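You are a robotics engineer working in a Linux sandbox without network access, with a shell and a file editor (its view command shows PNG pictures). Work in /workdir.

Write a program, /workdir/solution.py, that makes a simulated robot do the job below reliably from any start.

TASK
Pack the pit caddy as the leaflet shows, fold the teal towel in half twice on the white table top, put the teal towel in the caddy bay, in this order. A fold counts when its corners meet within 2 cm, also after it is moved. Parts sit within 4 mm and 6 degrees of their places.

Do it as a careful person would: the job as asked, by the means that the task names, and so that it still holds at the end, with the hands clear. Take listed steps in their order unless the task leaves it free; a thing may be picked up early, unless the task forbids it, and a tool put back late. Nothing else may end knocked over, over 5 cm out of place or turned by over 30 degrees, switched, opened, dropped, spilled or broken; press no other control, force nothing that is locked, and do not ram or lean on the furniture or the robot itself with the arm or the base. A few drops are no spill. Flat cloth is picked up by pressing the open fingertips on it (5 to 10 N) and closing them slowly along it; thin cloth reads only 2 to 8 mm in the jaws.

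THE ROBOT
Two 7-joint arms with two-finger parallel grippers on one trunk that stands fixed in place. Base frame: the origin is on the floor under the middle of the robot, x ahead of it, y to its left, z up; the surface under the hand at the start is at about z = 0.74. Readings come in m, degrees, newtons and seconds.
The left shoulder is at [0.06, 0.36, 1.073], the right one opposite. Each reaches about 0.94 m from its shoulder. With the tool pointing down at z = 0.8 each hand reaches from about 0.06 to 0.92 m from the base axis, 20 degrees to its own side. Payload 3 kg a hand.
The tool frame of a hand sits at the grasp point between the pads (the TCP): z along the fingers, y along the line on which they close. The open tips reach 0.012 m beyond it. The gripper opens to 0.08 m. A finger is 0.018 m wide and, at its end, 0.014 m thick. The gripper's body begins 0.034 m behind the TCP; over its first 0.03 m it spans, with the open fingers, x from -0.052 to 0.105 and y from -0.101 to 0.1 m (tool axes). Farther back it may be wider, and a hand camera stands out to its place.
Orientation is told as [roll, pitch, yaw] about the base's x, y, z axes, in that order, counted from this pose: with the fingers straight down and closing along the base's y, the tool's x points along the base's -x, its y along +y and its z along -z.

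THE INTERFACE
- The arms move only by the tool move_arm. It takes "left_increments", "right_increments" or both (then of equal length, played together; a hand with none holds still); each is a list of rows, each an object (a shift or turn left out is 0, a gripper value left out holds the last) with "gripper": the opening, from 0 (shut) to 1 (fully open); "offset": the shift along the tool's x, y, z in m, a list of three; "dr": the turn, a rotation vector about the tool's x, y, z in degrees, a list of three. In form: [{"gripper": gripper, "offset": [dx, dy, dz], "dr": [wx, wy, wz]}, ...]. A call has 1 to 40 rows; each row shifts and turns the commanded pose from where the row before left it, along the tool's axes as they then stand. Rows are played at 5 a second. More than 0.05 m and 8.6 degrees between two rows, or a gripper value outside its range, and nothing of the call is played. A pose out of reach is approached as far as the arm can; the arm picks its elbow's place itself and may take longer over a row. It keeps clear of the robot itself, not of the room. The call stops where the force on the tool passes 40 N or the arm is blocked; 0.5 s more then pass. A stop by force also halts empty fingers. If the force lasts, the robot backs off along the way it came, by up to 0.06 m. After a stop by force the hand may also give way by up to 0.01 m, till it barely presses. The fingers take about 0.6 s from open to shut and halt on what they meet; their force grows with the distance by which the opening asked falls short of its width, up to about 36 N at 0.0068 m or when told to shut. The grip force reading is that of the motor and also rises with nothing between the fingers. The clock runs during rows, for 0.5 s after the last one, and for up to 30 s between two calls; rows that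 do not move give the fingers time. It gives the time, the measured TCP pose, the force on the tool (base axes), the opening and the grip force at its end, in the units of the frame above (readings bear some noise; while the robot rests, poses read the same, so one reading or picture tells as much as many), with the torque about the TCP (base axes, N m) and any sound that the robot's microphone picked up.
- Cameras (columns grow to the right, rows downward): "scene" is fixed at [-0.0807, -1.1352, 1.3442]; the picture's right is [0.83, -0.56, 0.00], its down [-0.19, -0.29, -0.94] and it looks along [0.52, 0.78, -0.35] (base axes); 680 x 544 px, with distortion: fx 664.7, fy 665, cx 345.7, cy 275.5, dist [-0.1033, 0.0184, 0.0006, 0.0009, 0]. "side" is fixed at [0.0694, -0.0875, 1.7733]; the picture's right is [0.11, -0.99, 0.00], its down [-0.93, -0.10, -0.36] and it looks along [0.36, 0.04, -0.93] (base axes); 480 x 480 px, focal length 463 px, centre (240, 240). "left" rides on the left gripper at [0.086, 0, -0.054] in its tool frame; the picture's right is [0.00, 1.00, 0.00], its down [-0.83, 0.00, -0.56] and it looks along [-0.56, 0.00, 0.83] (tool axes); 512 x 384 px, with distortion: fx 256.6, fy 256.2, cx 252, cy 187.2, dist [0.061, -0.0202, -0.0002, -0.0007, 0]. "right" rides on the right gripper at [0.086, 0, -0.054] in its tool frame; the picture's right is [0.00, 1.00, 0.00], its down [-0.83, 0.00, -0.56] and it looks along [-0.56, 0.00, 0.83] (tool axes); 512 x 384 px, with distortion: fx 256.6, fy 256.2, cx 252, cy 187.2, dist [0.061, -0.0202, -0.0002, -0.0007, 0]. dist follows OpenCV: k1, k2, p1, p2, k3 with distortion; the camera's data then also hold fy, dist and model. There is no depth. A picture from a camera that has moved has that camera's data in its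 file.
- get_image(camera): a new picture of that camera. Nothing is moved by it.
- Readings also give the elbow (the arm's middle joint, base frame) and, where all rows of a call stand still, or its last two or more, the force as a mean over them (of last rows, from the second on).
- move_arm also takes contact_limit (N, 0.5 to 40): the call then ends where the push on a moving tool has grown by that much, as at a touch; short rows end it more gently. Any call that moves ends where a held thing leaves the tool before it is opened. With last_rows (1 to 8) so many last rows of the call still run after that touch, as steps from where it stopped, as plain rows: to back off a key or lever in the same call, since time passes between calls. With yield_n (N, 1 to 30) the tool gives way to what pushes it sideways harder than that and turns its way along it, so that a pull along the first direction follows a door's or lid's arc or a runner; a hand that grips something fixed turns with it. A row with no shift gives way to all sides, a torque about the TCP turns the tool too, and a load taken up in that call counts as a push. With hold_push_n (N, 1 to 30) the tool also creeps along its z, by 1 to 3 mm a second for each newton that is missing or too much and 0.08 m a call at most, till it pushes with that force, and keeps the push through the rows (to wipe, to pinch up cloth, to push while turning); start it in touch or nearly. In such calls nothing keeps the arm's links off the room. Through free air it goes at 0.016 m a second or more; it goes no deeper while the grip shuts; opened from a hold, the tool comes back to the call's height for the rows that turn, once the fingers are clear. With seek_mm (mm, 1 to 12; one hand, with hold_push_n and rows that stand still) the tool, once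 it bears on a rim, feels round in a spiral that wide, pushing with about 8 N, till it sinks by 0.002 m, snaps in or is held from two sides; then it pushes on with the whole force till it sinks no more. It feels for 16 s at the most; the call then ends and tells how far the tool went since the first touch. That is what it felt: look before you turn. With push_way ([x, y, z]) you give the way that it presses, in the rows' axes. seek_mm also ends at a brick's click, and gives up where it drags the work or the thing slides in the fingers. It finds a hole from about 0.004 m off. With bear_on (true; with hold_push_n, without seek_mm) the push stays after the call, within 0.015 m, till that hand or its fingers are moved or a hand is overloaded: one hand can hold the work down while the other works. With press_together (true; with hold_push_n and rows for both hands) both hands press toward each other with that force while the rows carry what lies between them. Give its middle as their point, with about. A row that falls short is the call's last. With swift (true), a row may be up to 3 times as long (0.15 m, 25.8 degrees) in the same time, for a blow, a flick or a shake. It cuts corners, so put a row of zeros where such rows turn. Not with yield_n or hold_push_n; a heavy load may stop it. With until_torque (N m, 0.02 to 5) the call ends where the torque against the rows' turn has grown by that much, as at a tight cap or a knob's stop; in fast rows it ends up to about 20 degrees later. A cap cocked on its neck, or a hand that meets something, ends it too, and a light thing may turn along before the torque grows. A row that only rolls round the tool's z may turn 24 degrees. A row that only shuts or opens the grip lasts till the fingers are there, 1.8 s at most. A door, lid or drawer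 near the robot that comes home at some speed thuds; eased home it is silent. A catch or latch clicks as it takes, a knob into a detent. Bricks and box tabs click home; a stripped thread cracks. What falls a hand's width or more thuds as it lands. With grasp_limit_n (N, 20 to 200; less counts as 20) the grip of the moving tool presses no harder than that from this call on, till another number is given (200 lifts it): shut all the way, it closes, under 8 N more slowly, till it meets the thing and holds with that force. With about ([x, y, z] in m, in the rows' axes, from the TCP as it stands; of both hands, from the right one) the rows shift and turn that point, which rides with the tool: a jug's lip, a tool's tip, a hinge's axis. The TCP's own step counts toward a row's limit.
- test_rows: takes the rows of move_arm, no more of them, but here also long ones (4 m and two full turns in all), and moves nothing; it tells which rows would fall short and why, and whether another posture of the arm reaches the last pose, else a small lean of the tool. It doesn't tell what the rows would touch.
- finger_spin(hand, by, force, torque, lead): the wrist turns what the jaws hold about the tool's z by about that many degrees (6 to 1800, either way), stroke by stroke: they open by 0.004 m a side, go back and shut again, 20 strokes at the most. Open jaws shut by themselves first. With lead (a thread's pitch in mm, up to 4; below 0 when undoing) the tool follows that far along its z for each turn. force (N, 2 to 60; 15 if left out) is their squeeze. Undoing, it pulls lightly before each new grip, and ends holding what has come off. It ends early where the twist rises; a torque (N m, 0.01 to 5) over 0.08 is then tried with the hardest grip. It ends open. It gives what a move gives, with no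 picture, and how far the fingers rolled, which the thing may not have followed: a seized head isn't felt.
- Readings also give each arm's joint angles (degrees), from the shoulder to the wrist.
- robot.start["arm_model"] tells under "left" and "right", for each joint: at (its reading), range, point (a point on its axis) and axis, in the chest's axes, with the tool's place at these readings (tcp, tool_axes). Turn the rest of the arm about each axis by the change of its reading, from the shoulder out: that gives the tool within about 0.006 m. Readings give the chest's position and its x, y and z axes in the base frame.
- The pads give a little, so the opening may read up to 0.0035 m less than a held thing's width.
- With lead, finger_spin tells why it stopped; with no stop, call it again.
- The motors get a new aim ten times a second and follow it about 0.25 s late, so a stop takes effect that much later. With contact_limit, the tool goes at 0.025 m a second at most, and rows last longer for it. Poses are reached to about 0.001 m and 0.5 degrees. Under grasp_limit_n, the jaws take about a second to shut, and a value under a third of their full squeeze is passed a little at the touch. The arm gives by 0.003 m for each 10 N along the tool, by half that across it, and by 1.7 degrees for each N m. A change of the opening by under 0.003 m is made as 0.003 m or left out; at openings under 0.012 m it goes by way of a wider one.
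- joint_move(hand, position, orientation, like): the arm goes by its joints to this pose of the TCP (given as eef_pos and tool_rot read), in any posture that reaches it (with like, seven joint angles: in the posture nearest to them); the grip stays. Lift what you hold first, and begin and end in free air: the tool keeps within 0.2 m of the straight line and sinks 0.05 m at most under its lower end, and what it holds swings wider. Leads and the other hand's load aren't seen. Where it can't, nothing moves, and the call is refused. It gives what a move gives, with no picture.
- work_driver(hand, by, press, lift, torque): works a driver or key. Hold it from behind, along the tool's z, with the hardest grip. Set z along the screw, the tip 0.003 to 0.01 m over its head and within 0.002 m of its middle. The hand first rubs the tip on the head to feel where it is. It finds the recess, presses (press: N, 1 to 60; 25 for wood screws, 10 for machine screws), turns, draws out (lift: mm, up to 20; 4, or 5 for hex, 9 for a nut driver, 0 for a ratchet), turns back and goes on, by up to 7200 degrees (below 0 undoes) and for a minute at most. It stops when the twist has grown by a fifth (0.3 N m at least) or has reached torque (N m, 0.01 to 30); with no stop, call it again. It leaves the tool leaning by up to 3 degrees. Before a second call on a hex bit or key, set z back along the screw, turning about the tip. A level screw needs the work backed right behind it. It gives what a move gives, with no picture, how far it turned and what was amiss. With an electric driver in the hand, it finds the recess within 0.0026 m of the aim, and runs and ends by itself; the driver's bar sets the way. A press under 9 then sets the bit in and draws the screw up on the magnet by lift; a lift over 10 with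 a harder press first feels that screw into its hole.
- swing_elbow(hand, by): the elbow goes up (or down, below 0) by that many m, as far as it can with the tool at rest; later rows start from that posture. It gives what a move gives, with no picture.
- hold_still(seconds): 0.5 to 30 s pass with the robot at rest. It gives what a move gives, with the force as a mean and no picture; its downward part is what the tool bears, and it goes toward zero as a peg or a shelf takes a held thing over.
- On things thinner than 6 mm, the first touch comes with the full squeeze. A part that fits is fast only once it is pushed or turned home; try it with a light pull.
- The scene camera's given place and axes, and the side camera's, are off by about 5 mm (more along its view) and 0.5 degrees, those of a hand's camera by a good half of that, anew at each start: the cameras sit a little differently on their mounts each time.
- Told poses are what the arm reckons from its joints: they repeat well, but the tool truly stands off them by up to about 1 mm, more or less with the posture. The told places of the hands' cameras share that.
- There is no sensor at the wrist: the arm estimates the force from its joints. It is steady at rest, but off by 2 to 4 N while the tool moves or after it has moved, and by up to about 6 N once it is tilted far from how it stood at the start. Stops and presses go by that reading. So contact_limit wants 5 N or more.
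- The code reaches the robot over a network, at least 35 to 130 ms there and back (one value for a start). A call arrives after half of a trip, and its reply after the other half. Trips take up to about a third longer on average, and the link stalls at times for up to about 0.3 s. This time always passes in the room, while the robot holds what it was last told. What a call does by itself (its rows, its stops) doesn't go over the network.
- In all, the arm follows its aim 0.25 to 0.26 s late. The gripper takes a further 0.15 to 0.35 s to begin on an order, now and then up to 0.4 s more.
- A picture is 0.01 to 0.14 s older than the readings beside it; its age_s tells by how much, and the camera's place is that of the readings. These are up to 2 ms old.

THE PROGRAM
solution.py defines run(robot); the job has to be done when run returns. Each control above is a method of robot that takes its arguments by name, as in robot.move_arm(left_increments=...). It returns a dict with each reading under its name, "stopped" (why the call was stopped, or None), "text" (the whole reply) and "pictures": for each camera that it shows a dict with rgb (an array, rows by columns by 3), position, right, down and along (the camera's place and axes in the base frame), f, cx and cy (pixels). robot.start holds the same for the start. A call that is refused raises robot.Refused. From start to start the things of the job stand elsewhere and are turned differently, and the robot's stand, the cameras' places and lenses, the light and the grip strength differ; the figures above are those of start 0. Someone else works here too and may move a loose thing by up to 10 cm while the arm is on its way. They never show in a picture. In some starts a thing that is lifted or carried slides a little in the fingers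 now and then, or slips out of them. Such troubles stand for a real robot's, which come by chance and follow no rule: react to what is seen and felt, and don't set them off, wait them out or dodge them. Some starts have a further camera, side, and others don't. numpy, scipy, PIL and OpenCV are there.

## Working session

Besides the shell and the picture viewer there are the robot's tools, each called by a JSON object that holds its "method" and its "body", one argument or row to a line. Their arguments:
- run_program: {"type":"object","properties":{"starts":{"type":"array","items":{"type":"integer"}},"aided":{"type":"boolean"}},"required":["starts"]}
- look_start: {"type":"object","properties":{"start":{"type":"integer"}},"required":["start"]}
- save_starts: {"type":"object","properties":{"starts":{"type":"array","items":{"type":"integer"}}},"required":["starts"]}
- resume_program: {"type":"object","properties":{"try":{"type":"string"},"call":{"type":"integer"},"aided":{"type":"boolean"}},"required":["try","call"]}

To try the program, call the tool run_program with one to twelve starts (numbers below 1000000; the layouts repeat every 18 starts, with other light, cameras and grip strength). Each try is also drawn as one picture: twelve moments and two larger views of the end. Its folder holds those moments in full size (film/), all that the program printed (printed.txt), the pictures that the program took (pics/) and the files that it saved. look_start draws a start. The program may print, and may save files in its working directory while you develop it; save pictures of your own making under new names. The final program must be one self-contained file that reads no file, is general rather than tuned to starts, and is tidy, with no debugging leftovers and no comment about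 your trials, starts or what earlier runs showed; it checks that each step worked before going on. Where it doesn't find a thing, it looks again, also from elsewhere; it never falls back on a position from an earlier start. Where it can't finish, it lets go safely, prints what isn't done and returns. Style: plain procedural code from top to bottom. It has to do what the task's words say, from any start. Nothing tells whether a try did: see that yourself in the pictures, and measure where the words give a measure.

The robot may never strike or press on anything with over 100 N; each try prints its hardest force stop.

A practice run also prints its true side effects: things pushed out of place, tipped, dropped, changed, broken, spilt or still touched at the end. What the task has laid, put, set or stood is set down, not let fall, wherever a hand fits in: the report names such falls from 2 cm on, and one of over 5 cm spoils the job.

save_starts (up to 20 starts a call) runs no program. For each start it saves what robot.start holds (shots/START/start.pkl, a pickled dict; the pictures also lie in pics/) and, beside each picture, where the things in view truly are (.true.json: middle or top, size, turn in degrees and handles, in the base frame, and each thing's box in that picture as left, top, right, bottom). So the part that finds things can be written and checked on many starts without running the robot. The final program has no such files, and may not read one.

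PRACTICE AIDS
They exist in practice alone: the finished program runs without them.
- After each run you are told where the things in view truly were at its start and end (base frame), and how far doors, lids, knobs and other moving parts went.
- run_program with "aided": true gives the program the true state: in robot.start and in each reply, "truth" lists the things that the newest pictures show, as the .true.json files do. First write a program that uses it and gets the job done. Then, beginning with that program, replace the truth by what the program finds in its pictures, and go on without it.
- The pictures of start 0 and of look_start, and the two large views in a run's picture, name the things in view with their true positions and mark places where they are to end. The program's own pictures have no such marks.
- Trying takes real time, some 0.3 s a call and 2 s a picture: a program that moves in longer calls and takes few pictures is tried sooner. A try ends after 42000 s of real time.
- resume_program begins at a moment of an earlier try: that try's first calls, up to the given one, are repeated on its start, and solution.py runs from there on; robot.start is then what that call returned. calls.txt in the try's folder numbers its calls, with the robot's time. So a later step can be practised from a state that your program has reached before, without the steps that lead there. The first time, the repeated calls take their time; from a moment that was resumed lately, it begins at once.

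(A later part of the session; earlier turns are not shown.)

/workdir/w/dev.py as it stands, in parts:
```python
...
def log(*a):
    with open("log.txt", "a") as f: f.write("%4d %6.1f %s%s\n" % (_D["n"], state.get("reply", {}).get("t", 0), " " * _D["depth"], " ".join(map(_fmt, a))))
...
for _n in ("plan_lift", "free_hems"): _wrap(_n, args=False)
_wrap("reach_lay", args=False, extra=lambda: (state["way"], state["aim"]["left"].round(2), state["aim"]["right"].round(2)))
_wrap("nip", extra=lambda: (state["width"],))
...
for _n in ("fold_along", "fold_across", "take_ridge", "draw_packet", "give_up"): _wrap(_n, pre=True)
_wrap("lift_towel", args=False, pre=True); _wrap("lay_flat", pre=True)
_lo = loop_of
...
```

{"method": "run_program", "body": {
  "starts": [62,63,64,65,66,67,68,69],
  "aided": true
}}

```text
start 62: the program ran to its end; ended at 4204 s after 2187 calls; force stops 0; side effects: none; picture: runs/101_start62/film.png
truly, at the start (base frame, m): white dish wheel middle [0.461, 0.114, 0.752], turned 160.0 degrees; white dish wheel middle [0.39, 0.24, 0.752], turned -103.0 degrees; white dish wheel middle [0.491, 0.24, 0.752], turned -93.0 degrees; white dish wheel middle [0.574, 0.243, 0.752], turned -80.0 degrees; red oil bottle middle [0.275, 0.071, 0.784], turned 70.0 degrees; yellow oil bottle middle [0.546, 0.173, 0.784], turned 116.0 degrees; green oil bottle middle [0.47, 0.038, 0.784], turned -141.0 degrees; purple oil bottle middle [0.388, 0.044, 0.784], turned -88.0 degrees; short race pack middle [0.538, 0.063, 0.788], turned 98.0 degrees; short race pack middle [0.593, 0.123, 0.788], turned -83.0 degrees; teal towel middle [0.65, -0.032, 0.761], its own corners [[0.611, 0.019, 0.749], [0.575, -0.091, 0.741], [0.779, -0.059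, 0.741], [0.736, 0.092, 0.741]], 27% lying open; white table top top [0.55, 0.0, 0.74], turned -90.0 degrees; caddy bay top [0.358, 0.43, 0.744], turned -90.0 degrees; pit caddy middle [0.41, 0.43, 0.799], turned -90.0 degrees; yellow club t-shirt middle [0.425, -0.358, 0.776], its own corners (two of the hem, then the upper outer ends) [[0.346, -0.358, 0.742], [0.417, -0.347, 0.742], [0.472, -0.45, 0.741], [0.37, -0.275, 0.741]], the middle of its top edge [0.506, -0.37, 0.745], 19% lying open; leaflet middle [0.754, 0.418, 0.873], turned -91.0 degrees
truly, at the end (base frame, m): white dish wheel middle [0.505, 0.518, 0.806], turned -79.0 degrees; white dish wheel middle [0.504, 0.518, 0.756], turned -144.0 degrees; white dish wheel middle [0.504, 0.518, 0.781], turned -87.0 degrees; white dish wheel middle [0.504, 0.518, 0.831], turned 102.0 degrees; red oil bottle middle [0.478, 0.458, 0.788], turned 131.0 degrees; yellow oil bottle middle [0.53, 0.459, 0.788], turned 59.0 degrees; green oil bottle middle [0.478, 0.328, 0.788], turned -114.0 degrees; purple oil bottle middle [0.53, 0.328, 0.788], turned -118.0 degrees; short race pack middle [0.504, 0.373, 0.792], turned 90.0 degrees; short race pack middle [0.504, 0.415, 0.792], turned -90.0 degrees; teal towel middle [0.521, -0.012, 0.743], its own corners [[0.65, -0.177, 0.748], [0.642, -0.176, 0.745], [0.51, 0.197, 0.741], [0.512, 0.189, 0.757]], 51% lying open; white table top top [0.55, 0.0, 0.74], turned -90.0 degrees; caddy bay top [0.358, 0.43, 0.744], turned -90.0 degrees; folded yellow club t-shirt middle [0.405, -0.635, 0.771], turned -89.0 degrees; pit caddy middle [0.41, 0.43, 0.799], turned -90.0 degrees; yellow club t-shirt middle [0.425, -0.358, 0.776], its own corners (two of the hem, then the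 upper outer ends) [[0.346, -0.358, 0.742], [0.417, -0.347, 0.742], [0.472, -0.45, 0.741], [0.37, -0.275, 0.741]], the middle of its top edge [0.506, -0.37, 0.745], 19% lying open
Not done: the towel could not be folded neatly
calls 2187 looks 315 filled 10

start 63: the program ran to its end; ended at 3144 s after 1779 calls; force stops 0; side effects: none; picture: runs/101_start63/film.png
truly, at the start (base frame, m): white dish wheel middle [0.271, 0.147, 0.752], turned -86.0 degrees; white dish wheel middle [0.394, 0.13, 0.752], turned -109.0 degrees; white dish wheel middle [0.595, 0.062, 0.752], turned -1.0 degrees; white dish wheel middle [0.485, 0.068, 0.752], turned -14.0 degrees; red oil bottle middle [0.324, 0.05, 0.784], turned 107.0 degrees; yellow oil bottle middle [0.343, -0.082, 0.784], turned -135.0 degrees; green oil bottle middle [0.599, 0.227, 0.784], turned -31.0 degrees; purple oil bottle middle [0.398, 0.052, 0.784], turned -70.0 degrees; short race pack middle [0.519, -0.044, 0.788], turned -52.0 degrees; short race pack middle [0.424, -0.026, 0.788], turned -128.0 degrees; teal towel middle [0.687, -0.143, 0.761], its own corners [[0.659, -0.113, 0.741], [0.605, -0.196, 0.743], [0.79, -0.18, 0.741], [0.752, -0.027, 0.754]], 25% lying open; white table top top [0.55, -0.1, 0.74], turned -90.0 degrees; caddy bay top [0.358, 0.33, 0.744], turned -90.0 degrees; pit caddy middle [0.41, 0.33, 0.799], turned -90.0 degrees; leaflet middle [0.736, 0.327, 0.873], turned -90.0 degrees
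truly, at the end (base frame, m): white dish wheel middle [0.502, 0.417, 0.831], turned -95.0 degrees; white dish wheel middle [0.502, 0.417, 0.806], turned -58.0 degrees; white dish wheel middle [0.501, 0.418, 0.781], turned 159.0 degrees; white dish wheel middle [0.501, 0.418, 0.756], turned -144.0 degrees; red oil bottle middle [0.476, 0.358, 0.788], turned 37.0 degrees; yellow oil bottle middle [0.527, 0.358, 0.788], turned 165.0 degrees; green oil bottle middle [0.477, 0.228, 0.788], turned -1.0 degrees; purple oil bottle middle [0.528, 0.228, 0.788], turned -100.0 degrees; short race pack middle [0.502, 0.272, 0.792], turned -90.0 degrees; short race pack middle [0.502, 0.314, 0.792], turned -90.0 degrees; teal towel middle [0.346, 0.319, 0.748], its own corners [[0.281, 0.23, 0.745], [0.281, 0.224, 0.747], [0.282, 0.222, 0.751], [0.282, 0.226, 0.757]], 27% lying open; white table top top [0.55, -0.1, 0.74], turned -90.0 degrees; caddy bay top [0.356, 0.329, 0.744], turned -90.0 degrees; yellow club t-shirt middle [0.425, -0.458, 0.776], its own corners (two of the hem, then the upper outer ends) [[0.346, -0.458, 0.742], [0.417, -0.447, 0.742], [0.472, -0.55, 0.741], [0.37, -0.375, 0.741]], the middle of its top edge [0.506, -0.47, 0.745], 19% lying open; pit caddy middle [0.408, 0.329, 0.799], turned -90.0 degrees; folded yellow club t-shirt middle [0.405, -0.735, 0.771], turned -89.0 degrees
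rounds 24 gap 0.012688577540449527
calls 1779 looks 189 filled 10

start 64: the program ran to its end; ended at 2856 s after 1545 calls; force stops 0; side effects: none; picture: runs/101_start64/film.png
truly, at the start (base frame, m): white dish wheel middle [0.326, 0.119, 0.752], turned -103.0 degrees; white dish wheel middle [0.442, -0.139, 0.752], turned 2.0 degrees; white dish wheel middle [0.556, -0.058, 0.752], turned -5.0 degrees; white dish wheel middle [0.638, 0.138, 0.752], turned -66.0 degrees; red oil bottle middle [0.482, -0.015, 0.784], turned 64.0 degrees; yellow oil bottle middle [0.456, 0.07, 0.784], turned 68.0 degrees; green oil bottle middle [0.485, 0.152, 0.784], turned -163.0 degrees; purple oil bottle middle [0.597, 0.039, 0.784], turned -42.0 degrees; short race pack middle [0.547, 0.119, 0.788], turned 170.0 degrees; short race pack middle [0.672, 0.048, 0.788], turned -74.0 degrees; teal towel middle [0.718, -0.098, 0.758], its own corners [[0.684, -0.073, 0.745], [0.609, -0.164, 0.741], [0.84, -0.164, 0.741], [0.76, -0.012, 0.743]], 29% lying open; white table top top [0.6, -0.1, 0.74], turned -90.0 degrees; caddy bay top [0.408, 0.33, 0.744], turned -90.0 degrees; pit caddy middle [0.46, 0.33, 0.799], turned -90.0 degrees; leaflet middle [0.794, 0.349, 0.873], turned -90.0 degrees
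truly, at the end (base frame, m): white dish wheel middle [0.553, 0.419, 0.756], turned 97.0 degrees; white dish wheel middle [0.552, 0.419, 0.781], turned 90.0 degrees; white dish wheel middle [0.552, 0.418, 0.806], turned 95.0 degrees; white dish wheel middle [0.552, 0.418, 0.831], turned 64.0 degrees; red oil bottle middle [0.527, 0.358, 0.788], turned 125.0 degrees; yellow oil bottle middle [0.579, 0.359, 0.788], turned 9.0 degrees; green oil bottle middle [0.528, 0.228, 0.788], turned -134.0 degrees; purple oil bottle middle [0.579, 0.229, 0.788], turned -71.0 degrees; short race pack middle [0.553, 0.315, 0.792], turned 90.0 degrees; short race pack middle [0.554, 0.273, 0.792], turned -90.0 degrees; teal towel middle [0.617, -0.102, 0.746], its own corners [[0.477, 0.076, 0.758], [0.435, -0.166, 0.741], [0.807, -0.237, 0.745], [0.714, -0.16, 0.746]], 68% lying open; white table top top [0.6, -0.1, 0.74], turned -90.0 degrees; caddy bay top [0.407, 0.33, 0.744], turned -90.0 degrees; yellow club t-shirt middle [0.475, -0.458, 0.776], its own corners (two of the hem, then the upper outer ends) [[0.396, -0.457, 0.742], [0.468, -0.447, 0.742], [0.522, -0.55, 0.741], [0.42, -0.375, 0.741]], the middle of its top edge [0.556, -0.47, 0.745], 19% lying open; pit caddy middle [0.459, 0.33, 0.799], turned -90.0 degrees; folded yellow club t-shirt middle [0.455, -0.735, 0.771], turned -89.0 degrees
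Not done: the towel could not be folded neatly
calls 1545 looks 186 filled 10

start 65: the program ran to its end; ended at 2736 s after 1593 calls; force stops 0; side effects: none; picture: runs/101_start65/film.png
truly, at the start (base frame, m): white dish wheel middle [0.384, 0.012, 0.752], turned 94.0 degrees; white dish wheel middle [0.437, 0.091, 0.752], turned -93.0 degrees; white dish wheel middle [0.514, 0.1, 0.752], turned -94.0 degrees; white dish wheel middle [0.604, 0.095, 0.752], turned -81.0 degrees; red oil bottle middle [0.31, 0.01, 0.784], turned -149.0 degrees; yellow oil bottle middle [0.504, -0.112, 0.784], turned 153.0 degrees; green oil bottle middle [0.474, 0.025, 0.784], turned -157.0 degrees; purple oil bottle middle [0.457, -0.034, 0.784], turned 149.0 degrees; short race pack middle [0.428, -0.099, 0.788], turned 48.0 degrees; short race pack middle [0.661, 0.0, 0.788], turned 100.0 degrees; teal towel middle [0.662, -0.182, 0.76], its own corners [[0.639, -0.18, 0.743], [0.604, -0.268, 0.741], [0.761, -0.153, 0.741], [0.641, -0.078, 0.741]], 23% lying open; white table top top [0.6, -0.15, 0.74], turned -90.0 degrees; caddy bay top [0.408, 0.28, 0.744], turned -90.0 degrees; leaflet middle [0.795, 0.245, 0.873], turned -89.0 degrees; pit caddy middle [0.46, 0.28, 0.799], turned -90.0 degrees; yellow club t-shirt middle [0.475, -0.508, 0.776], its own corners (two of the hem, then the upper outer ends) [[0.396, -0.508, 0.742], [0.467, -0.497, 0.742], [0.522, -0.6, 0.741], [0.42, -0.425, 0.741]], the middle of its top edge [0.556, -0.52, 0.745], 19% lying open
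truly, at the end (base frame, m): white dish wheel middle [0.553, 0.368, 0.806], turned -55.0 degrees; white dish wheel middle [0.553, 0.368, 0.756], turned 22.0 degrees; white dish wheel middle [0.554, 0.368, 0.781], turned 146.0 degrees; white dish wheel middle [0.553, 0.367, 0.831], turned 93.0 degrees; red oil bottle middle [0.527, 0.308, 0.788], turned 141.0 degrees; yellow oil bottle middle [0.579, 0.308, 0.788], turned 89.0 degrees; green oil bottle middle [0.528, 0.178, 0.788], turned -127.0 degrees; purple oil bottle middle [0.579, 0.178, 0.788], turned 119.0 degrees; short race pack middle [0.554, 0.222, 0.792], turned 90.0 degrees; short race pack middle [0.553, 0.264, 0.792], turned 90.0 degrees; teal towel middle [0.501, -0.132, 0.752], its own corners [[0.491, -0.196, 0.754], [0.381, -0.303, 0.744], [0.584, -0.055, 0.741], [0.567, 0.067, 0.749]], 51% lying open; white table top top [0.6, -0.15, 0.74], turned -90.0 degrees; caddy bay top [0.407, 0.28, 0.744], turned -90.0 degrees; yellow club t-shirt middle [0.475, -0.508, 0.776], its own corners (two of the hem, then the upper outer ends) [[0.396, -0.508, 0.742], [0.467, -0.497, 0.742], [0.522, -0.6, 0.741], [0.42, -0.425, 0.741]], the middle of its top edge [0.556, -0.52, 0.745], 19% lying open; pit caddy middle [0.459, 0.28, 0.799], turned -90.0 degrees; folded yellow club t-shirt middle [0.455, -0.785, 0.771], turned -89.0 degrees
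Not done: the towel could not be folded neatly
calls 1593 looks 202 filled 10

start 66: the program ran to its end; ended at 2870 s after 1714 calls; force stops 1, the hardest at 47 N; side effects: none; picture: runs/101_start66/film.png
truly, at the start (base frame, m): white dish wheel middle [0.276, 0.047, 0.752], turned 35.0 degrees; white dish wheel middle [0.362, -0.075, 0.752], turned 121.0 degrees; white dish wheel middle [0.446, 0.041, 0.752], turned -4.0 degrees; white dish wheel middle [0.55, 0.048, 0.752], turned -94.0 degrees; red oil bottle middle [0.302, -0.156, 0.784], turned 13.0 degrees; yellow oil bottle middle [0.452, -0.126, 0.784], turned 164.0 degrees; green oil bottle middle [0.625, 0.068, 0.784], turned -124.0 degrees; purple oil bottle middle [0.571, -0.076, 0.784], turned 77.0 degrees; short race pack middle [0.372, 0.017, 0.788], turned -133.0 degrees; short race pack middle [0.546, -0.022, 0.788], turned -104.0 degrees; teal towel middle [0.707, -0.195, 0.759], its own corners [[0.666, -0.142, 0.741], [0.6, -0.239, 0.741], [0.827, -0.268, 0.741], [0.763, -0.109, 0.741]], 26% lying open; white table top top [0.55, -0.2, 0.74], turned -90.0 degrees; caddy bay top [0.358, 0.23, 0.744], turned -90.0 degrees; leaflet middle [0.767, 0.206, 0.873], turned -90.0 degrees; pit caddy middle [0.41, 0.23, 0.799], turned -90.0 degrees; yellow club t-shirt middle [0.425, -0.558, 0.776], its own corners (two of the hem, then the upper outer ends) [[0.346, -0.557, 0.742], [0.418, -0.547, 0.742], [0.472, -0.65, 0.741], [0.37, -0.475, 0.741]], the middle of its top edge [0.506, -0.57, 0.745], 19% lying open
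truly, at the end (base frame, m): white dish wheel middle [0.504, 0.319, 0.756], turned 66.0 degrees; white dish wheel middle [0.504, 0.318, 0.831], turned -119.0 degrees; white dish wheel middle [0.503, 0.318, 0.806], turned -3.0 degrees; white dish wheel middle [0.504, 0.318, 0.781], turned -43.0 degrees; red oil bottle middle [0.478, 0.258, 0.788], turned -47.0 degrees; yellow oil bottle middle [0.53, 0.258, 0.788], turned 104.0 degrees; green oil bottle middle [0.477, 0.128, 0.788], turned -95.0 degrees; purple oil bottle middle [0.53, 0.128, 0.788], turned 47.0 degrees; short race pack middle [0.503, 0.215, 0.792], turned -90.0 degrees; short race pack middle [0.503, 0.172, 0.792], turned -90.0 degrees; teal towel middle [0.365, 0.219, 0.748], its own corners [[0.427, 0.12, 0.751], [0.422, 0.119, 0.754], [0.43, 0.127, 0.745], [0.426, 0.125, 0.745]], 26% lying open; white table top top [0.55, -0.2, 0.74], turned -90.0 degrees; caddy bay top [0.358, 0.23, 0.744], turned -90.0 degrees; yellow club t-shirt middle [0.425, -0.558, 0.776], its own corners (two of the hem, then the upper outer ends) [[0.346, -0.557, 0.742], [0.418, -0.547, 0.742], [0.472, -0.65, 0.741], [0.37, -0.475, 0.741]], the middle of its top edge [0.511, -0.575, 0.746], 19% lying open; pit caddy middle [0.41, 0.23, 0.799], turned -90.0 degrees; folded yellow club t-shirt middle [0.405, -0.835, 0.771], turned -89.0 degrees
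rounds 20 gap 0.014456832294800973
calls 1714 looks 176 filled 10

start 67: the program ran to its end; ended at 3548 s after 1924 calls; force stops 0; side effects: none; picture: runs/101_start67/film.png
truly, at the start (base frame, m): white dish wheel middle [0.347, 0.102, 0.752], turned 83.0 degrees; white dish wheel middle [0.499, -0.07, 0.752], turned -137.0 degrees; white dish wheel middle [0.452, 0.082, 0.752], turned -88.0 degrees; white dish wheel middle [0.701, 0.001, 0.752], turned -88.0 degrees; red oil bottle middle [0.273, 0.106, 0.784], turned -170.0 degrees; yellow oil bottle middle [0.319, -0.052, 0.784], turned -67.0 degrees; green oil bottle middle [0.444, 0.013, 0.784], turned 94.0 degrees; purple oil bottle middle [0.574, -0.142, 0.784], turned 41.0 degrees; short race pack middle [0.381, 0.034, 0.788], turned 73.0 degrees; short race pack middle [0.581, 0.016, 0.788], turned -76.0 degrees; teal towel middle [0.726, -0.171, 0.758], its own corners [[0.7, -0.144, 0.741], [0.669, -0.226, 0.741], [0.841, -0.203, 0.741], [0.796, -0.043, 0.741]], 25% lying open; white table top top [0.6, -0.15, 0.74], turned -90.0 degrees; caddy bay top [0.408, 0.28, 0.744], turned -90.0 degrees; pit caddy middle [0.46, 0.28, 0.799], turned -90.0 degrees; leaflet middle [0.786, 0.27, 0.873], turned -94.0 degrees
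truly, at the end (base frame, m): white dish wheel middle [0.554, 0.369, 0.806], turned -17.0 degrees; white dish wheel middle [0.555, 0.369, 0.756], turned -88.0 degrees; white dish wheel middle [0.554, 0.368, 0.781], turned 111.0 degrees; white dish wheel middle [0.554, 0.369, 0.831], turned -8.0 degrees; red oil bottle middle [0.529, 0.309, 0.788], turned 122.0 degrees; yellow oil bottle middle [0.58, 0.309, 0.788], turned -127.0 degrees; green oil bottle middle [0.528, 0.179, 0.788], turned 125.0 degrees; purple oil bottle middle [0.58, 0.179, 0.788], turned 11.0 degrees; short race pack middle [0.554, 0.265, 0.792], turned 90.0 degrees; short race pack middle [0.554, 0.223, 0.792], turned -90.0 degrees; teal towel middle [0.537, -0.294, 0.744], its own corners [[0.638, -0.494, 0.742], [0.756, -0.299, 0.741], [0.446, -0.074, 0.741], [0.333, -0.284, 0.752]], 89% lying open; white table top top [0.6, -0.15, 0.74], turned -90.0 degrees; caddy bay top [0.408, 0.28, 0.744], turned -90.0 degrees; yellow club t-shirt middle [0.475, -0.508, 0.776], its own corners (two of the hem, then the upper outer ends) [[0.396, -0.507, 0.742], [0.468, -0.497, 0.742], [0.522, -0.6, 0.741], [0.42, -0.425, 0.741]], the middle of its top edge [0.556, -0.52, 0.745], 19% lying open; pit caddy middle [0.46, 0.281, 0.799], turned -90.0 degrees; folded yellow club t-shirt middle [0.455, -0.785, 0.771], turned -89.0 degrees
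Not done: the towel could not be folded neatly
calls 1924 looks 205 filled 10

start 68: the program ran to its end; ended at 3308 s after 1829 calls; force stops 0; side effects: none; picture: runs/101_start68/film.png
truly, at the start (base frame, m): white dish wheel middle [0.386, 0.231, 0.752], turned -120.0 degrees; white dish wheel middle [0.473, 0.234, 0.752], turned -90.0 degrees; white dish wheel middle [0.563, 0.197, 0.752], turned 106.0 degrees; white dish wheel middle [0.671, 0.218, 0.752], turned -56.0 degrees; red oil bottle middle [0.379, 0.073, 0.784], turned 82.0 degrees; yellow oil bottle middle [0.438, 0.138, 0.784], turned -163.0 degrees; green oil bottle middle [0.46, 0.082, 0.784], turned 118.0 degrees; purple oil bottle middle [0.727, 0.096, 0.784], turned -166.0 degrees; short race pack middle [0.615, 0.082, 0.788], turned -80.0 degrees; short race pack middle [0.52, 0.119, 0.788], turned -37.0 degrees; teal towel middle [0.726, -0.033, 0.76], its own corners [[0.712, -0.007, 0.741], [0.659, -0.081, 0.741], [0.84, -0.086, 0.741], [0.816, 0.084, 0.742]], 26% lying open; white table top top [0.65, 0.0, 0.74], turned -90.0 degrees; caddy bay top [0.458, 0.43, 0.744], turned -90.0 degrees; pit caddy middle [0.51, 0.43, 0.799], turned -90.0 degrees; yellow club t-shirt middle [0.525, -0.358, 0.776], its own corners (two of the hem, then the upper outer ends) [[0.446, -0.358, 0.742], [0.517, -0.347, 0.742], [0.572, -0.45, 0.741], [0.47, -0.275, 0.741]], the middle of its top edge [0.606, -0.37, 0.745], 19% lying open; leaflet middle [0.849, 0.384, 0.873], turned -90.0 degrees
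truly, at the end (base frame, m): white dish wheel middle [0.603, 0.518, 0.806], turned 11.0 degrees; white dish wheel middle [0.603, 0.518, 0.781], turned 30.0 degrees; white dish wheel middle [0.603, 0.519, 0.756], turned -35.0 degrees; white dish wheel middle [0.603, 0.518, 0.831], turned 45.0 degrees; red oil bottle middle [0.577, 0.458, 0.788], turned 141.0 degrees; yellow oil bottle middle [0.629, 0.458, 0.788], turned 137.0 degrees; green oil bottle middle [0.577, 0.328, 0.788], turned 157.0 degrees; purple oil bottle middle [0.629, 0.328, 0.788], turned 163.0 degrees; short race pack middle [0.603, 0.373, 0.792], turned -91.0 degrees; short race pack middle [0.603, 0.414, 0.792], turned -90.0 degrees; teal towel middle [0.61, -0.042, 0.744], its own corners [[0.379, -0.052, 0.748], [0.48, 0.118, 0.743], [0.808, -0.072, 0.743], [0.713, -0.216, 0.741]], 76% lying open; white table top top [0.65, 0.0, 0.74], turned -90.0 degrees; caddy bay top [0.457, 0.43, 0.744], turned -90.0 degrees; folded yellow club t-shirt middle [0.505, -0.635, 0.771], turned -89.0 degrees; pit caddy middle [0.509, 0.43, 0.799], turned -90.0 degrees; yellow club t-shirt middle [0.525, -0.358, 0.776], its own corners (two of the hem, then the upper outer ends) [[0.446, -0.358, 0.742], [0.517, -0.347, 0.742], [0.572, -0.45, 0.741], [0.47, -0.275, 0.741]], the middle of its top edge [0.606, -0.37, 0.745], 19% lying open
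Not done: the towel could not be folded neatly
calls 1829 looks 204 filled 10

start 69: the program ran to its end; ended at 3681 s after 1897 calls; force stops 0; side effects: none; picture: runs/101_start69/film.png
truly, at the start (base frame, m): white dish wheel middle [0.349, 0.021, 0.752], turned -68.0 degrees; white dish wheel middle [0.391, 0.105, 0.752], turned -88.0 degrees; white dish wheel middle [0.47, 0.091, 0.752], turned -99.0 degrees; white dish wheel middle [0.645, -0.02, 0.752], turned -128.0 degrees; red oil bottle middle [0.37, -0.055, 0.784], turned 104.0 degrees; yellow oil bottle middle [0.457, 0.021, 0.784], turned -141.0 degrees; green oil bottle middle [0.541, 0.007, 0.784], turned 154.0 degrees; purple oil bottle middle [0.434, -0.086, 0.784], turned 13.0 degrees; short race pack middle [0.393, -0.154, 0.788], turned 75.0 degrees; short race pack middle [0.547, -0.099, 0.788], turned -170.0 degrees; teal towel middle [0.71, -0.162, 0.762], its own corners [[0.676, -0.138, 0.741], [0.622, -0.221, 0.745], [0.807, -0.206, 0.741], [0.765, -0.031, 0.744]], 26% lying open; white table top top [0.6, -0.15, 0.74], turned -90.0 degrees; caddy bay top [0.408, 0.28, 0.744], turned -90.0 degrees; leaflet middle [0.732, 0.331, 0.873], turned -93.0 degrees; pit caddy middle [0.46, 0.28, 0.799], turned -90.0 degrees; yellow club t-shirt middle [0.475, -0.508, 0.776], its own corners (two of the hem, then the upper outer ends) [[0.396, -0.508, 0.742], [0.467, -0.497, 0.742], [0.522, -0.6, 0.741], [0.42, -0.425, 0.741]], the middle of its top edge [0.556, -0.52, 0.745], 19% lying open
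truly, at the end (base frame, m): white dish wheel middle [0.554, 0.367, 0.756], turned 23.0 degrees; white dish wheel middle [0.555, 0.367, 0.806], turned 110.0 degrees; white dish wheel middle [0.554, 0.367, 0.781], turned 50.0 degrees; white dish wheel middle [0.554, 0.368, 0.831], turned -8.0 degrees; red oil bottle middle [0.528, 0.308, 0.788], turned 34.0 degrees; yellow oil bottle middle [0.581, 0.308, 0.788], turned 159.0 degrees; green oil bottle middle [0.528, 0.178, 0.788], turned -176.0 degrees; purple oil bottle middle [0.579, 0.177, 0.788], turned -17.0 degrees; short race pack middle [0.554, 0.222, 0.792], turned 90.0 degrees; short race pack middle [0.554, 0.264, 0.792], turned 90.0 degrees; teal towel middle [0.594, -0.156, 0.744], its own corners [[0.483, 0.023, 0.755], [0.366, -0.141, 0.741], [0.681, -0.376, 0.741], [0.808, -0.153, 0.769]], 84% lying open; white table top top [0.6, -0.15, 0.74], turned -90.0 degrees; caddy bay top [0.408, 0.28, 0.744], turned -90.0 degrees; yellow club t-shirt middle [0.475, -0.508, 0.776], its own corners (two of the hem, then the upper outer ends) [[0.396, -0.508, 0.742], [0.467, -0.497, 0.742], [0.522, -0.6, 0.741], [0.42, -0.425, 0.741]], the middle of its top edge [0.556, -0.52, 0.745], 19% lying open; pit caddy middle [0.46, 0.28, 0.799], turned -90.0 degrees; leaflet middle [0.732, 0.331, 0.873], turned -93.0 degrees
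Not done: the towel could not be folded neatly
calls 1897 looks 205 filled 10
```

```bash
cd /workdir/w && python3 seq.py 101 && grep -h "LACKS" ../runs/101_start6[2347]/log.txt | cut -c1-70 | head -120
```

```text
101_start62 26 38 21 S++++ F(4,11) x! 36 35 35 36 34 S++++++++ 35 S++++++++++ 37 S++++ 34 S++++ 33 S+++ F(6,19) Xl[3.3,4.6] T21+ d! T19 | 13 30 38 41 19 S++++ 37 S+++++++ 37 S+++ 35 S++++ 36 S++++ 36 S+++ F
101_start63 27 25 S++++ l S++++ one 38 20 S++ 35 S+++ F(37,3) Xl[4.9,13.8] giveup one 19 22 S++++ 32 S++++ 35 S++++ 33 S++++++++ 34 S++++ 30 S++++ 33 S++++ 35 S++++ 35 h 34 S++++ 35 S+++ F(21,10) Xr[3.8,4.9] T19+ T14 B12+ B13 |
101_start64 one 27 31 S++++ 31 31 20 16 S++++ F(77,7) Xr[0.0,44.9] giveup 35 S+++ 34 S++++ 35 S++++ 34 S++++ 35 S++++ 35 S++++ 35 S+++ F(13,4) Xl[0.0,44.9] giveup 36 45 18 S+++++ 33 S++++ F(1,12) Xr[0.0,44.9] giveup 37 40
101_start65 one 14 18 19 24 S++++ 32 S+++ 34 S++++ 35 S++++ F(2,12) Xl[3.0,4.2] T19+ T22 | 16 37 17 37 S++++ F(4,8) Xr[2.6,4.7] T18+ T17 | one 44 40 17 31 S++++ 30 S++++ F(9,17) Xr[2.3,3.2] T63 | 14 one
101_start66 one l 21 27 one 23 21 22 S++++ 31 S++++++++ 33 S++++ 34 S++++ 35 S++++ 34 h 29 S++++ 35 S+++++ 34 S++++++ 36 S++++ 36 S+++ F(4,7) Xl[4.9,4.6] T17+ T16 B13+ B14 |
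101_start67 one 29 20 38 h 25 S++++++++ 36 S++++ 32 S++++ 33 S+++++++ 34 S++++ 35 S+++++ 34 S++++ 36 S+++++++ 31 S++++ 35 h 32 S++++ 26 h 32 S+++-+++ 34 S++++ F(24,20) Xl[3.5,4.8] T37+ T35 B63+ T24 | one one 40 one 33 35
101_start68 one 28 34 S++++ 35 S++++ F(43,40) Xr[0.0,80.0] giveup 37 38 S+++ F(19,11) Xr[3.1,79.4] giveup 35 37 32 S+++ 39 S+++ F(40,39) Xl[3.4,4.3] T55+ d! T59+ d! T60 | 14 30 S+++++ 27 S++++ 37 S++++ 38 S++++ 35 S++++ 37 S++++ 35 S++++++++ 35 S+++++++ 33
101_start69 34 30 32 32 43 39 17 38 S++++ 31 S++++ 37 h 32 S++++ 36 S+++ 35 S++++ 34 S++++++++++++ 30 h 37 S++++ 37 S++++ 33 S+++ F(9,9) Xl[3.0,4.3] T21 | 13 28 S++++++++ 33 S++++ 35 S++++ 26 S+++++-+ 36
 860 1690.2  LACKS [ 9.8  9.8  5.6 11.4] 0.0999
 901 1763.4  LACKS [2.3 2.5 4.1 2.3] 0.1013
1079 2115.8  LACKS [10.8 33.7 33.7 10.8] 0.0931
1121 2194.1  LACKS [12.3 21.2 16.4 12.3] 0.0951
1164 2276.3  LACKS [ 8.9 23.3 16.3  8.9] 0.0955
1198 2342.9  LACKS [56.8 35.3 35.3 56.8] 0.0852
1239 2413.3  LACKS [59.4 10.5 10.5 59.4] 0.0873
1280 2485.0  LACKS [11.1  4.7  4.7 11.1] 0.0998
1304 2529.2  LACKS [8.5 5.9 5.9 8.5] 0.0999
1333 2582.6  LACKS [ 9.5 20.1 20.1  9.5] 0.0986
1373 2657.0  LACKS [ 1.1 17.8 17.8  3.1] 0.1
1403 2717.7  LACKS [31.2 35.2 35.2 31.2] 0.0899
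1445 2795.3  LACKS [17.  41.1 41.1 17. ] 0.0909
1475 2860.6  LACKS [9.9 2.6 4.5 9.9] 0.1024
1507 2914.3  LACKS [4.  2.4 2.3 4. ] 0.1017
1741 3357.2  LACKS [19.9 41.4 41.4  5.3] 0.0918
1781 3432.3  LACKS [ 8.5 45.3 45.3 10.8] 0.0931
1817 3498.8  LACKS [21.2 29.3  9.4 21.2] 0.096
1859 3576.3  LACKS [10.4  9.6  3.2 10.4] 0.0986
1895 3642.7  LACKS [12.7 12.7  6.2  3.7] 0.0987
1923 3701.3  LACKS [20.9  0.6 10.6  2.4] 0.1015
1955 3757.4  LACKS [ 4.7  0.2 15.6  2.4] 0.1033
1985 3819.2  LACKS [46.4 46.3 46.3 46.4] 0.0844
2027 3895.5  LACKS [49.3 47.1 47.1 49.3] 0.0832
2056 3955.3  LACKS [16.5  8.8  8.8  4.2] 0.1007
2098 4033.1  LACKS [6.2 8.5 8.5 2.3] 0.1005
2126 4088.9  LACKS [12.  19.5  4.7 12. ] 0.0997
2166 4167.0  LACKS [8.5 4.6 3.9 8.5] 0.1008
 433  636.8  LACKS [100.8 100.8  58.8  58.8] 0.0804
 474  712.7  LACKS [98.  98.  46.4 46.4] 0.0823
 508  776.5  LACKS [84.1 84.1 64.  64. ] 0.0812
 546  841.0  LACKS [86.6 86.6 52.3 52.3] 0.0827
 643 1032.7  LACKS [ 4.6 27.4 27.4  2.8] 0.0988
 666 1070.3  LACKS [ 3.8 13.6 14.7  2. ] 0.1007
 695 1126.8  LACKS [4.4 7.3 6.5 1. ] 0.105
 728 1186.1  LACKS [4.6 5.9 2.  0.8] 0.1054
 897 1471.6  LACKS [14.3 22.7 22.7  7. ] 0.0977
 938 1548.6  LACKS [ 6.1 27.  27.   5.7] 0.0985
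 966 1600.5  LACKS [18.9 22.3 12.9 18.2] 0.0949
1008 1677.7  LACKS [20.1 16.5 14.4 20.1] 0.0951
1042 1749.9  LACKS [28.2 81.7 81.7 28.2] 0.0821
1085 1831.4  LACKS [30.6 73.6 73.6 30.6] 0.0826
1119 1900.8  LACKS [26.6 23.5 13.3 26.6] 0.0959
1162 1982.9  LACKS [19.1 11.8 11.8 19.1] 0.0984
1204 2061.0  LACKS [20.4 11.9 11.9 20.4] 0.0981
1232 2120.0  LACKS [33.1 67.4 67.4 33.1] 0.0833
1275 2198.8  LACKS [26.9 72.8 72.8 26.9] 0.0829
1309 2255.3  LACKS [28.8 13.4 13.4 28.8] 0.0955
1352 2334.7  LACKS [18.9 16.  16.  18.9] 0.0963
1386 2398.3  LACKS [38.4 65.4 65.4 38.4] 0.0823
1429 2479.7  LACKS [25.9 70.8 70.8 25.9] 0.0836
1458 2533.6  LACKS [63.7 47.8 47.8 63.7] 0.0831
1501 2611.8  LACKS [58.4 48.7 48.7 58.4] 0.0817
1560 2729.8  LACKS [33.9 40.1 40.1 33.9] 0.0898
1602 2812.0  LACKS [31.2 34.9 34.9 31.2] 0.089
1631 2869.3  LACKS [2.4 3.1 3.3 7.8] 0.1035
1664 2925.7  LACKS [2.6 2.7 4.5 2. ] 0.1027
 440  669.2  LACKS [45.  45.  62.4 62.4] 0.0865
 484  754.8  LACKS [63.9 63.9 47.  47. ] 0.0843
 613 1031.1  LACKS [ 9.9 20.5  5.5  5.5] 0.0985
 654 1106.7  LACKS [0.5 2.9 2.9 3. ] 0.1004
 723 1233.2  LACKS [ 1.7 21.   6.5  8.2] 0.1015
 756 1290.8  LACKS [ 2.  11.6 11.6  5.3] 0.1005
 786 1352.0  LACKS [31.4 29.3 29.3 31.4] 0.0902
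 829 1435.0  LACKS [35.1 33.3 33.3 35.1] 0.0892
 859 1500.4  LACKS [28.4 31.7 31.7 28.4] 0.0907
 902 1585.8  LACKS [17.8 37.3 37.3 17.8] 0.0902
 931 1651.0  LACKS [10.8 27.3 27.3  4. ] 0.0982
 974 1736.0  LACKS [ 2.  32.9 32.9  3.8] 0.0969
1006 1803.0  LACKS [29.7 30.  30.  29.7] 0.0906
1049 1889.0  LACKS [15.6 36.3 36.3 15.6] 0.0912
1085 1966.2  LACKS [39.8 45.2 45.2 39.8] 0.0845
1129 2050.9  LACKS [44.6 30.  30.  44.6] 0.0859
1158 2116.4  LACKS [3.4 6.8 0.8 5.3] 0.1041
1191 2174.3  LACKS [2.9 2.6 0.9 0.9] 0.1031
1322 2428.3  LACKS [ 4.8 27.8 38.2 38.2] 0.0927
1356 2490.0  LACKS [4.6 9.7 9.7 4.3] 0.0985
1379 2528.7  LACKS [4.3 9.1 3.2 4.3] 0.1004
1408 2595.3  LACKS [6.  5.2 4.1 0.7] 0.1034
1451 2674.4  LACKS [5.9 0.7 1.9 3.7] 0.1022
 565  883.5  LACKS [36.5 32.9 32.9 36.5] 0.086
 606  962.4  LACKS [29.8 33.8 33.8 29.8] 0.0886
 645 1036.0  LACKS [30.1 33.2 33.2 30.1] 0.0887
 672 1087.7  LACKS [43.  75.4 75.4 43. ] 0.0823
 715 1167.6  LACKS [40.1 49.2 49.2 40.1] 0.0842
 743 1223.8  LACKS [ 6.  32.2 32.2  4.7] 0.0998
 785 1307.1  LACKS [ 6.3 21.4 21.4  1.7] 0.1015
 814 1363.0  LACKS [25.6 47.8 47.8 25.6] 0.0919
 857 1446.7  LACKS [ 2.7 14.3 14.3 17.6] 0.1032
 890 1509.7  LACKS [ 1.9  8.2  2.4 22.1] 0.105
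 918 1562.9  LACKS [11.  44.7 44.7 11. ] 0.0955
 961 1646.3  LACKS [18.3 27.2 27.2 18.3] 0.0946
 995 1717.2  LACKS [30.  28.9 28.9 30. ] 0.0917
1038 1797.3  LACKS [ 6.9  6.2  6.5 15. ] 0.1019
1054 1824.3  LACKS [ 0.9  6.3  5.5 18.9] 0.1028
1082 1881.2  LACKS [10.4 40.5 40.5 10.4] 0.0958
1124 1963.3  LACKS [ 5.1 22.  22.   1.6] 0.0974
1152 2019.7  LACKS [43.3 41.4 41.4 43.3] 0.0877
1195 2101.5  LACKS [18.8  9.3  8.  18.8] 0.1001
1229 2166.3  LACKS [11.7  5.3  7.5 12.3] 0.1006
1257 2229.6  LACKS [34.9 22.6 22.6 34.9] 0.0939
1297 2302.2  LACKS [31.9 16.2 16.2 31.9] 0.094
1372 2452.8  LACKS [58.1 33.8 33.8 58.1] 0.0869
1415 2537.3  LACKS [51.3 30.5 30.5 51.3] 0.0884
1477 2657.7  LACKS [28.9 14.2 14.2 28.9] 0.0945
1508 2710.8  LACKS [10.1 28.  28.   4.6] 0.0989
1539 2765.6  LACKS [10.9 28.9 28.9 10.9] 0.0981
1568 2825.7  LACKS [ 7.5 17.6 15.5  7.5] 0.1028
1611 2910.7  LACKS [5.1 7.1 3.5 5.1] 0.1037
```

```bash
cd /workdir/w && cat see.py; ls ../runs/101_start64/s*_see.png | wc -l; python3 see.py 101_64:13:20
```

```text
# montage of the last see-picture of each round: see.py RUN first count [cols scale]
import sys,re,cv2,numpy as np
def rounds(run):
    k=0;out=[];cur=None
    for l in open('/workdir/runs/%s/log.txt'%run):
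        w=l.split()
        if len(w)<3: continue
        if w[2]=='TRUE': k+=1;cur=k
        if cur and w[2]=='>' and w[3] in('lift_towel','fold_along','fold_across'): out.append([cur,w[3][:9]]);cur=None
        if w[2]=='HANG' and out: m=re.search(r'\], ([\d.]+)\] (.*)',l); out[-1][1]='%d %s'%(100*float(m[1]),','.join('%.1f'%(1000*float(x)) for x in re.findall(r':([\d.e-]+)',m[2])))
    return out
if __name__=='__main__':
    ims=[]
    for a in sys.argv[1:]:
        run,f,c=a.split(':'); run=run.replace('_','_start')
        for k,t in rounds(run)[int(f):int(f)+int(c)]:
            im=cv2.imread('/workdir/runs/%s/s%02d_see.png'%(run,k)); im=cv2.resize(im,None,fx=.7,fy=.7,interpolation=cv2.INTER_AREA); cv2.putText(im,run[-2:]+' '+t,(4,14),0,.5,(0,140,255),2); ims.append(im)
    while len(ims)%6: ims.append(ims[0]*0)
    cv2.imwrite('a.png',np.vstack([np.hstack(ims[i:i+6]) for i in range(0,len(ims),6)]))
40
```

View /workdir/w/a.png

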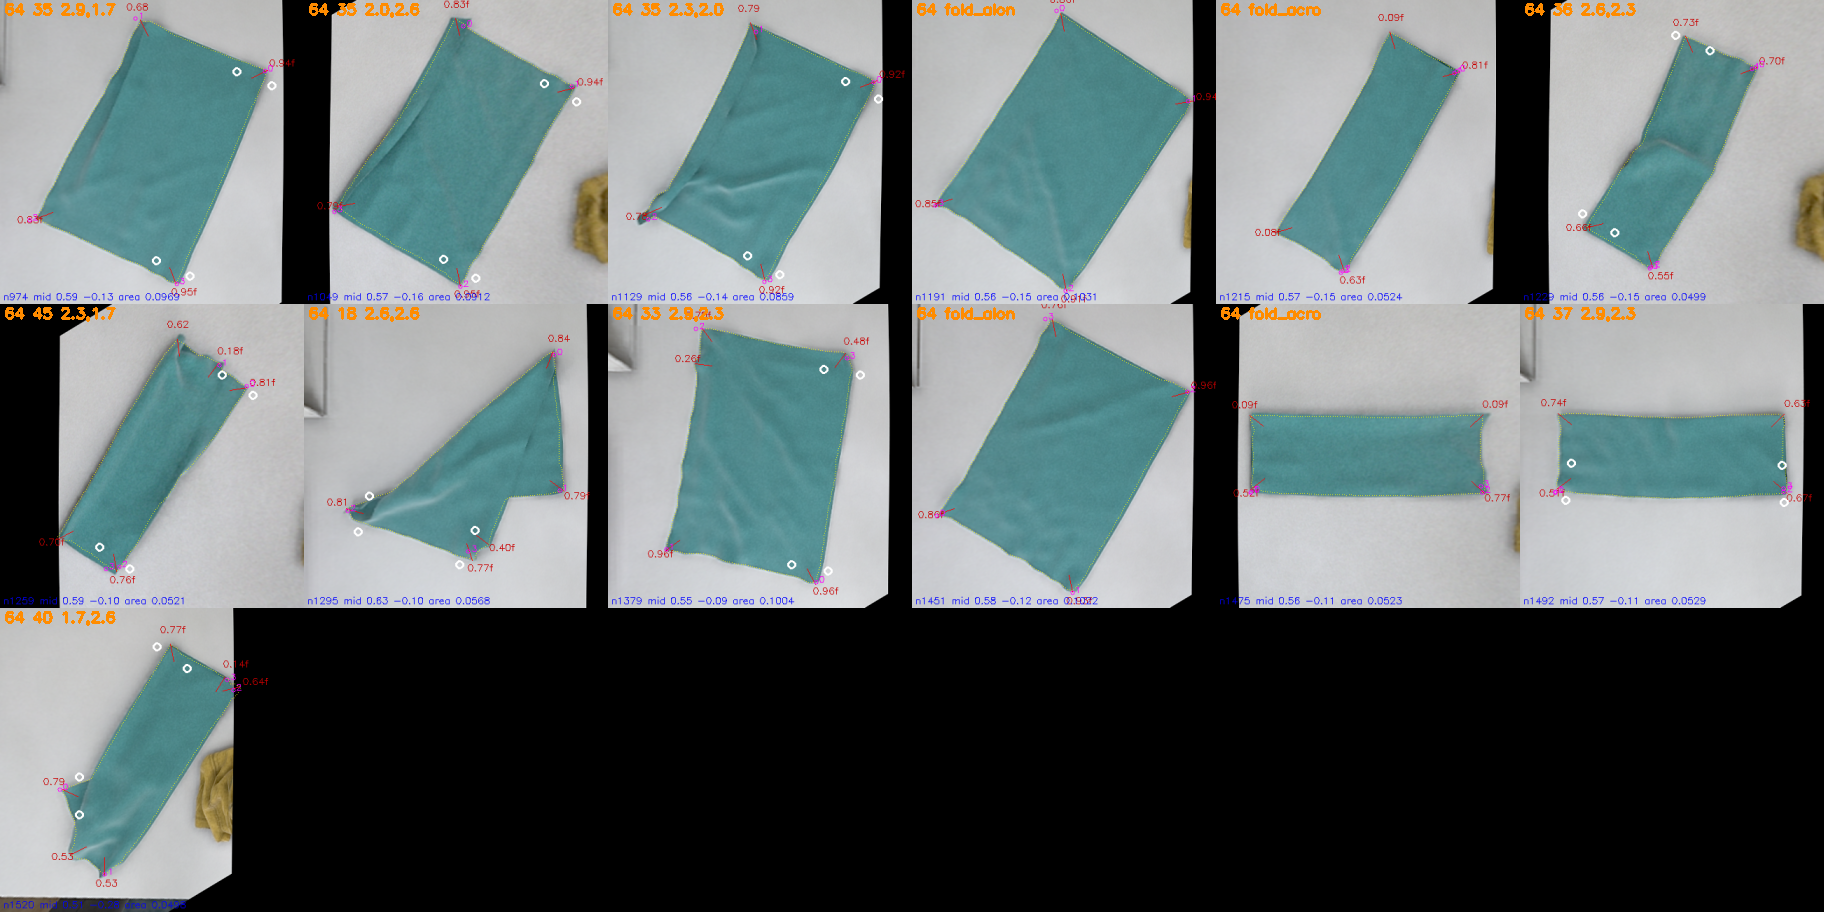

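```bash
cd /workdir/w && cat > see2.py <<'EOF'
# montage of all see pictures: see2.py RUN_NN:firstcall:count
import sys,re,cv2,numpy as np
def pics(run):
    k=0;out=[];tag=''
    for l in open('/workdir/runs/%s/log.txt'%run):
        w=l.split()
        if len(w)<3: continue
        if w[2]=='TRUE': k+=1; out.append([k,int(w[0]),tag]); tag=''
        if w[2]=='HANG': m=re.search(r'\], ([\d.]+)\] (.*)',l); tag='%d %s'%(100*float(m[1]),','.join('%.1f'%(1000*float(x)) for x in re.findall(r':([\d.e-]+)',m[2])))
        if w[2]=='>' and w[3]=='lay_flat': tag+=' f'+w[-1]; fl=float(w[-1])
        if w[2]=='reach_lay' and ' f' in tag:
            m=re.findall(r'\[([^\[\]]*)\]',l); way=[float(x) for x in m[-3].split()]; tag+=' L%+d'%np.sign(way[0])
        if w[2]=='stroke': tag+='s'
    return out
if __name__=='__main__':
    ims=[]
    for a in sys.argv[1:]:
        run,f,c=a.split(':'); run=run.replace('_','_start')
        for k,n,t in [p for p in pics(run) if p[1]>=int(f)][:int(c)]:
            im=cv2.imread('/workdir/runs/%s/s%02d_see.png'%(run,k)); im=cv2.resize(im,None,fx=.7,fy=.7,interpolation=cv2.INTER_AREA); cv2.putText(im,run[-2:]+' '+t,(4,14),0,.5,(0,100,255),2); ims.append(im)
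    while len(ims)%6: ims.append(ims[0]*0)
    cv2.imwrite('a.png',np.vstack([np.hstack(ims[i:i+6]) for i in range(0,len(ims),6)]))
EOF
python3 see2.py 101_67:660:24
```

```text
Traceback (most recent call last):
  File "/workdir/w/see2.py", line 19, in <module>
    for k,n,t in [p for p in pics(run) if p[1]>=int(f)][:int(c)]:
                             ~~~~^^^^^
  File "/workdir/w/see2.py", line 12, in pics
    m=re.findall(r'\[([^\[\]]*)\]',l); way=[float(x) for x in m[-3].split()]; tag+=' L%+d'%np.sign(way[0])
                                                              ~^^^^
IndexError: list index out of range
```

View /workdir/w/a.png

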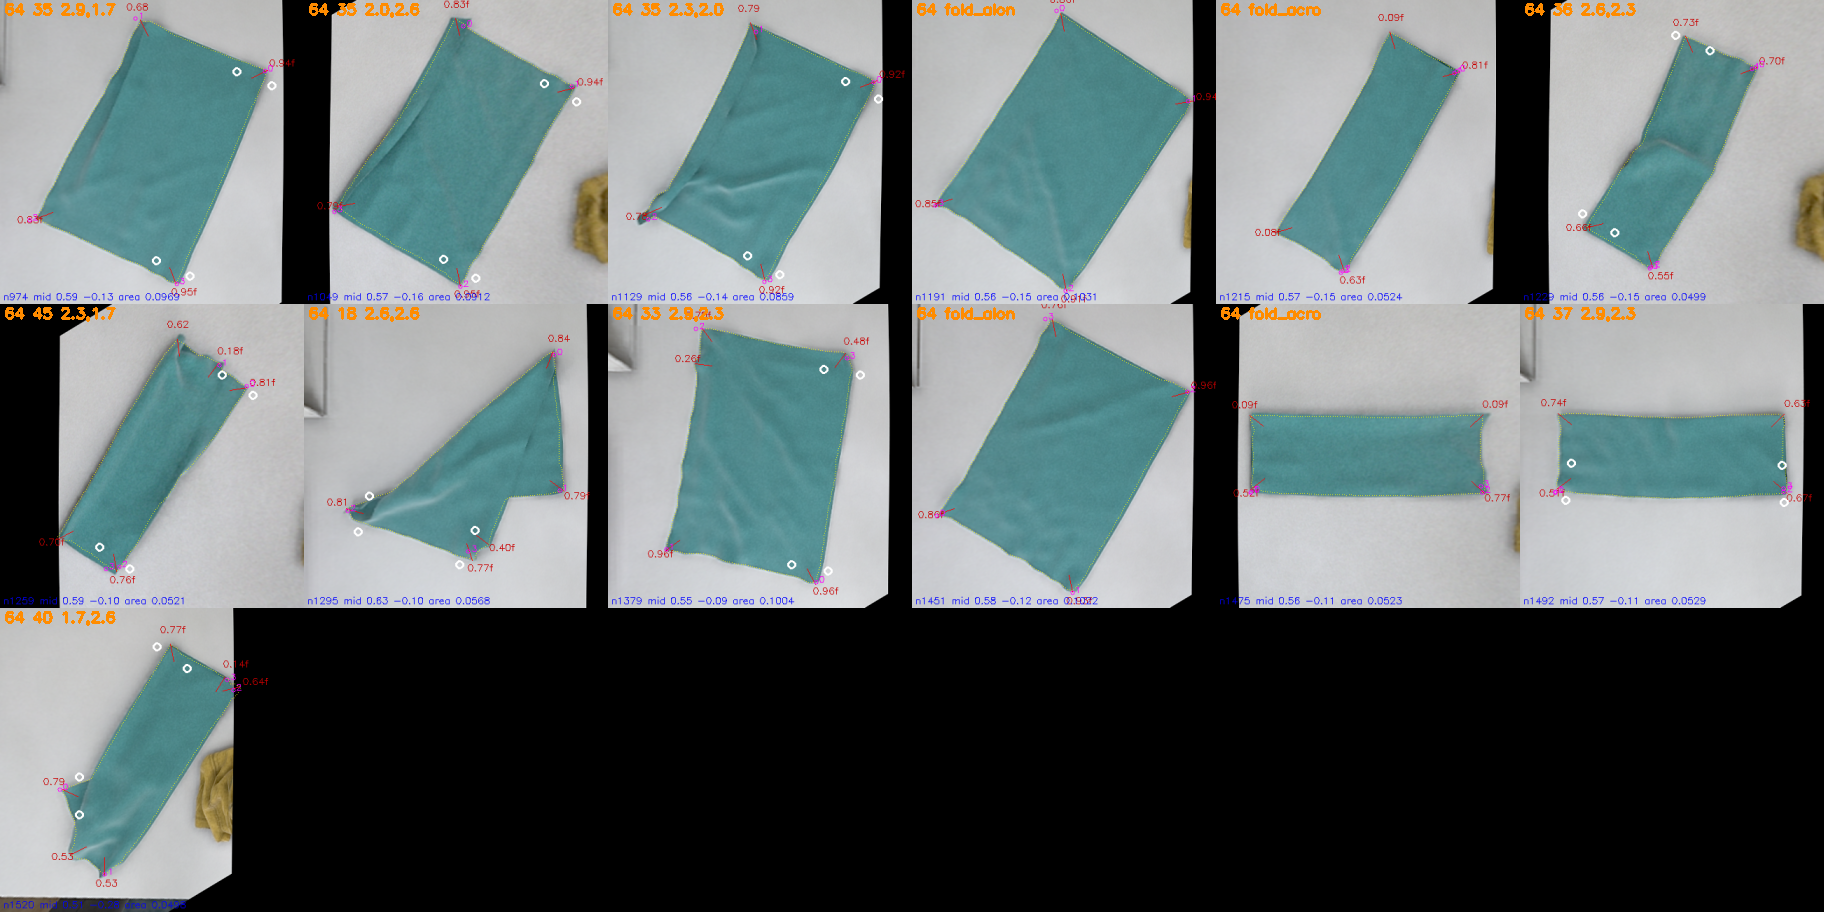

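```bash
cd /workdir/w && grep -h "lay_flat\|reach_lay" ../runs/101_start67/log.txt | sed -n 10,16p | cut -c1-260; python3 - <<'EOF'
s=open('see2.py').read()
s=s.replace("""m=re.findall(r'\\[([^\\[\\]]*)\\]',l); way=[float(x) for x in m[-3].split()]; tag+=' L%+d'%np.sign(way[0])""","""m=[x for x in re.findall(r'\\[([^\\[\\]]*)\\]',l) if len(x.split())==2]; tag+=' L%+d'%np.sign(float(m[-1].split()[0])) if m else ''""")
open('see2.py','w').write(s)
EOF
python3 see2.py 101_67:660:24
```

```text
 523  804.5 > lay_flat  [left, right] 0.3825 -2
 526  811.0  reach_lay -> {left:[[  0.4848  -0.0208   0.9736   0.      12.     -40.    ]
 529  820.6 lay_flat -> None 
 552  859.4 > lay_flat  [left, right] 0.2554 2
 555  863.9  reach_lay -> {left:[[   0.4181   -0.0347    1.0771    0.      -15.     -100.    ]
 559  876.1 lay_flat -> None 
 660 1065.2 > lay_flat  [left, right] 0.3651 -2
```

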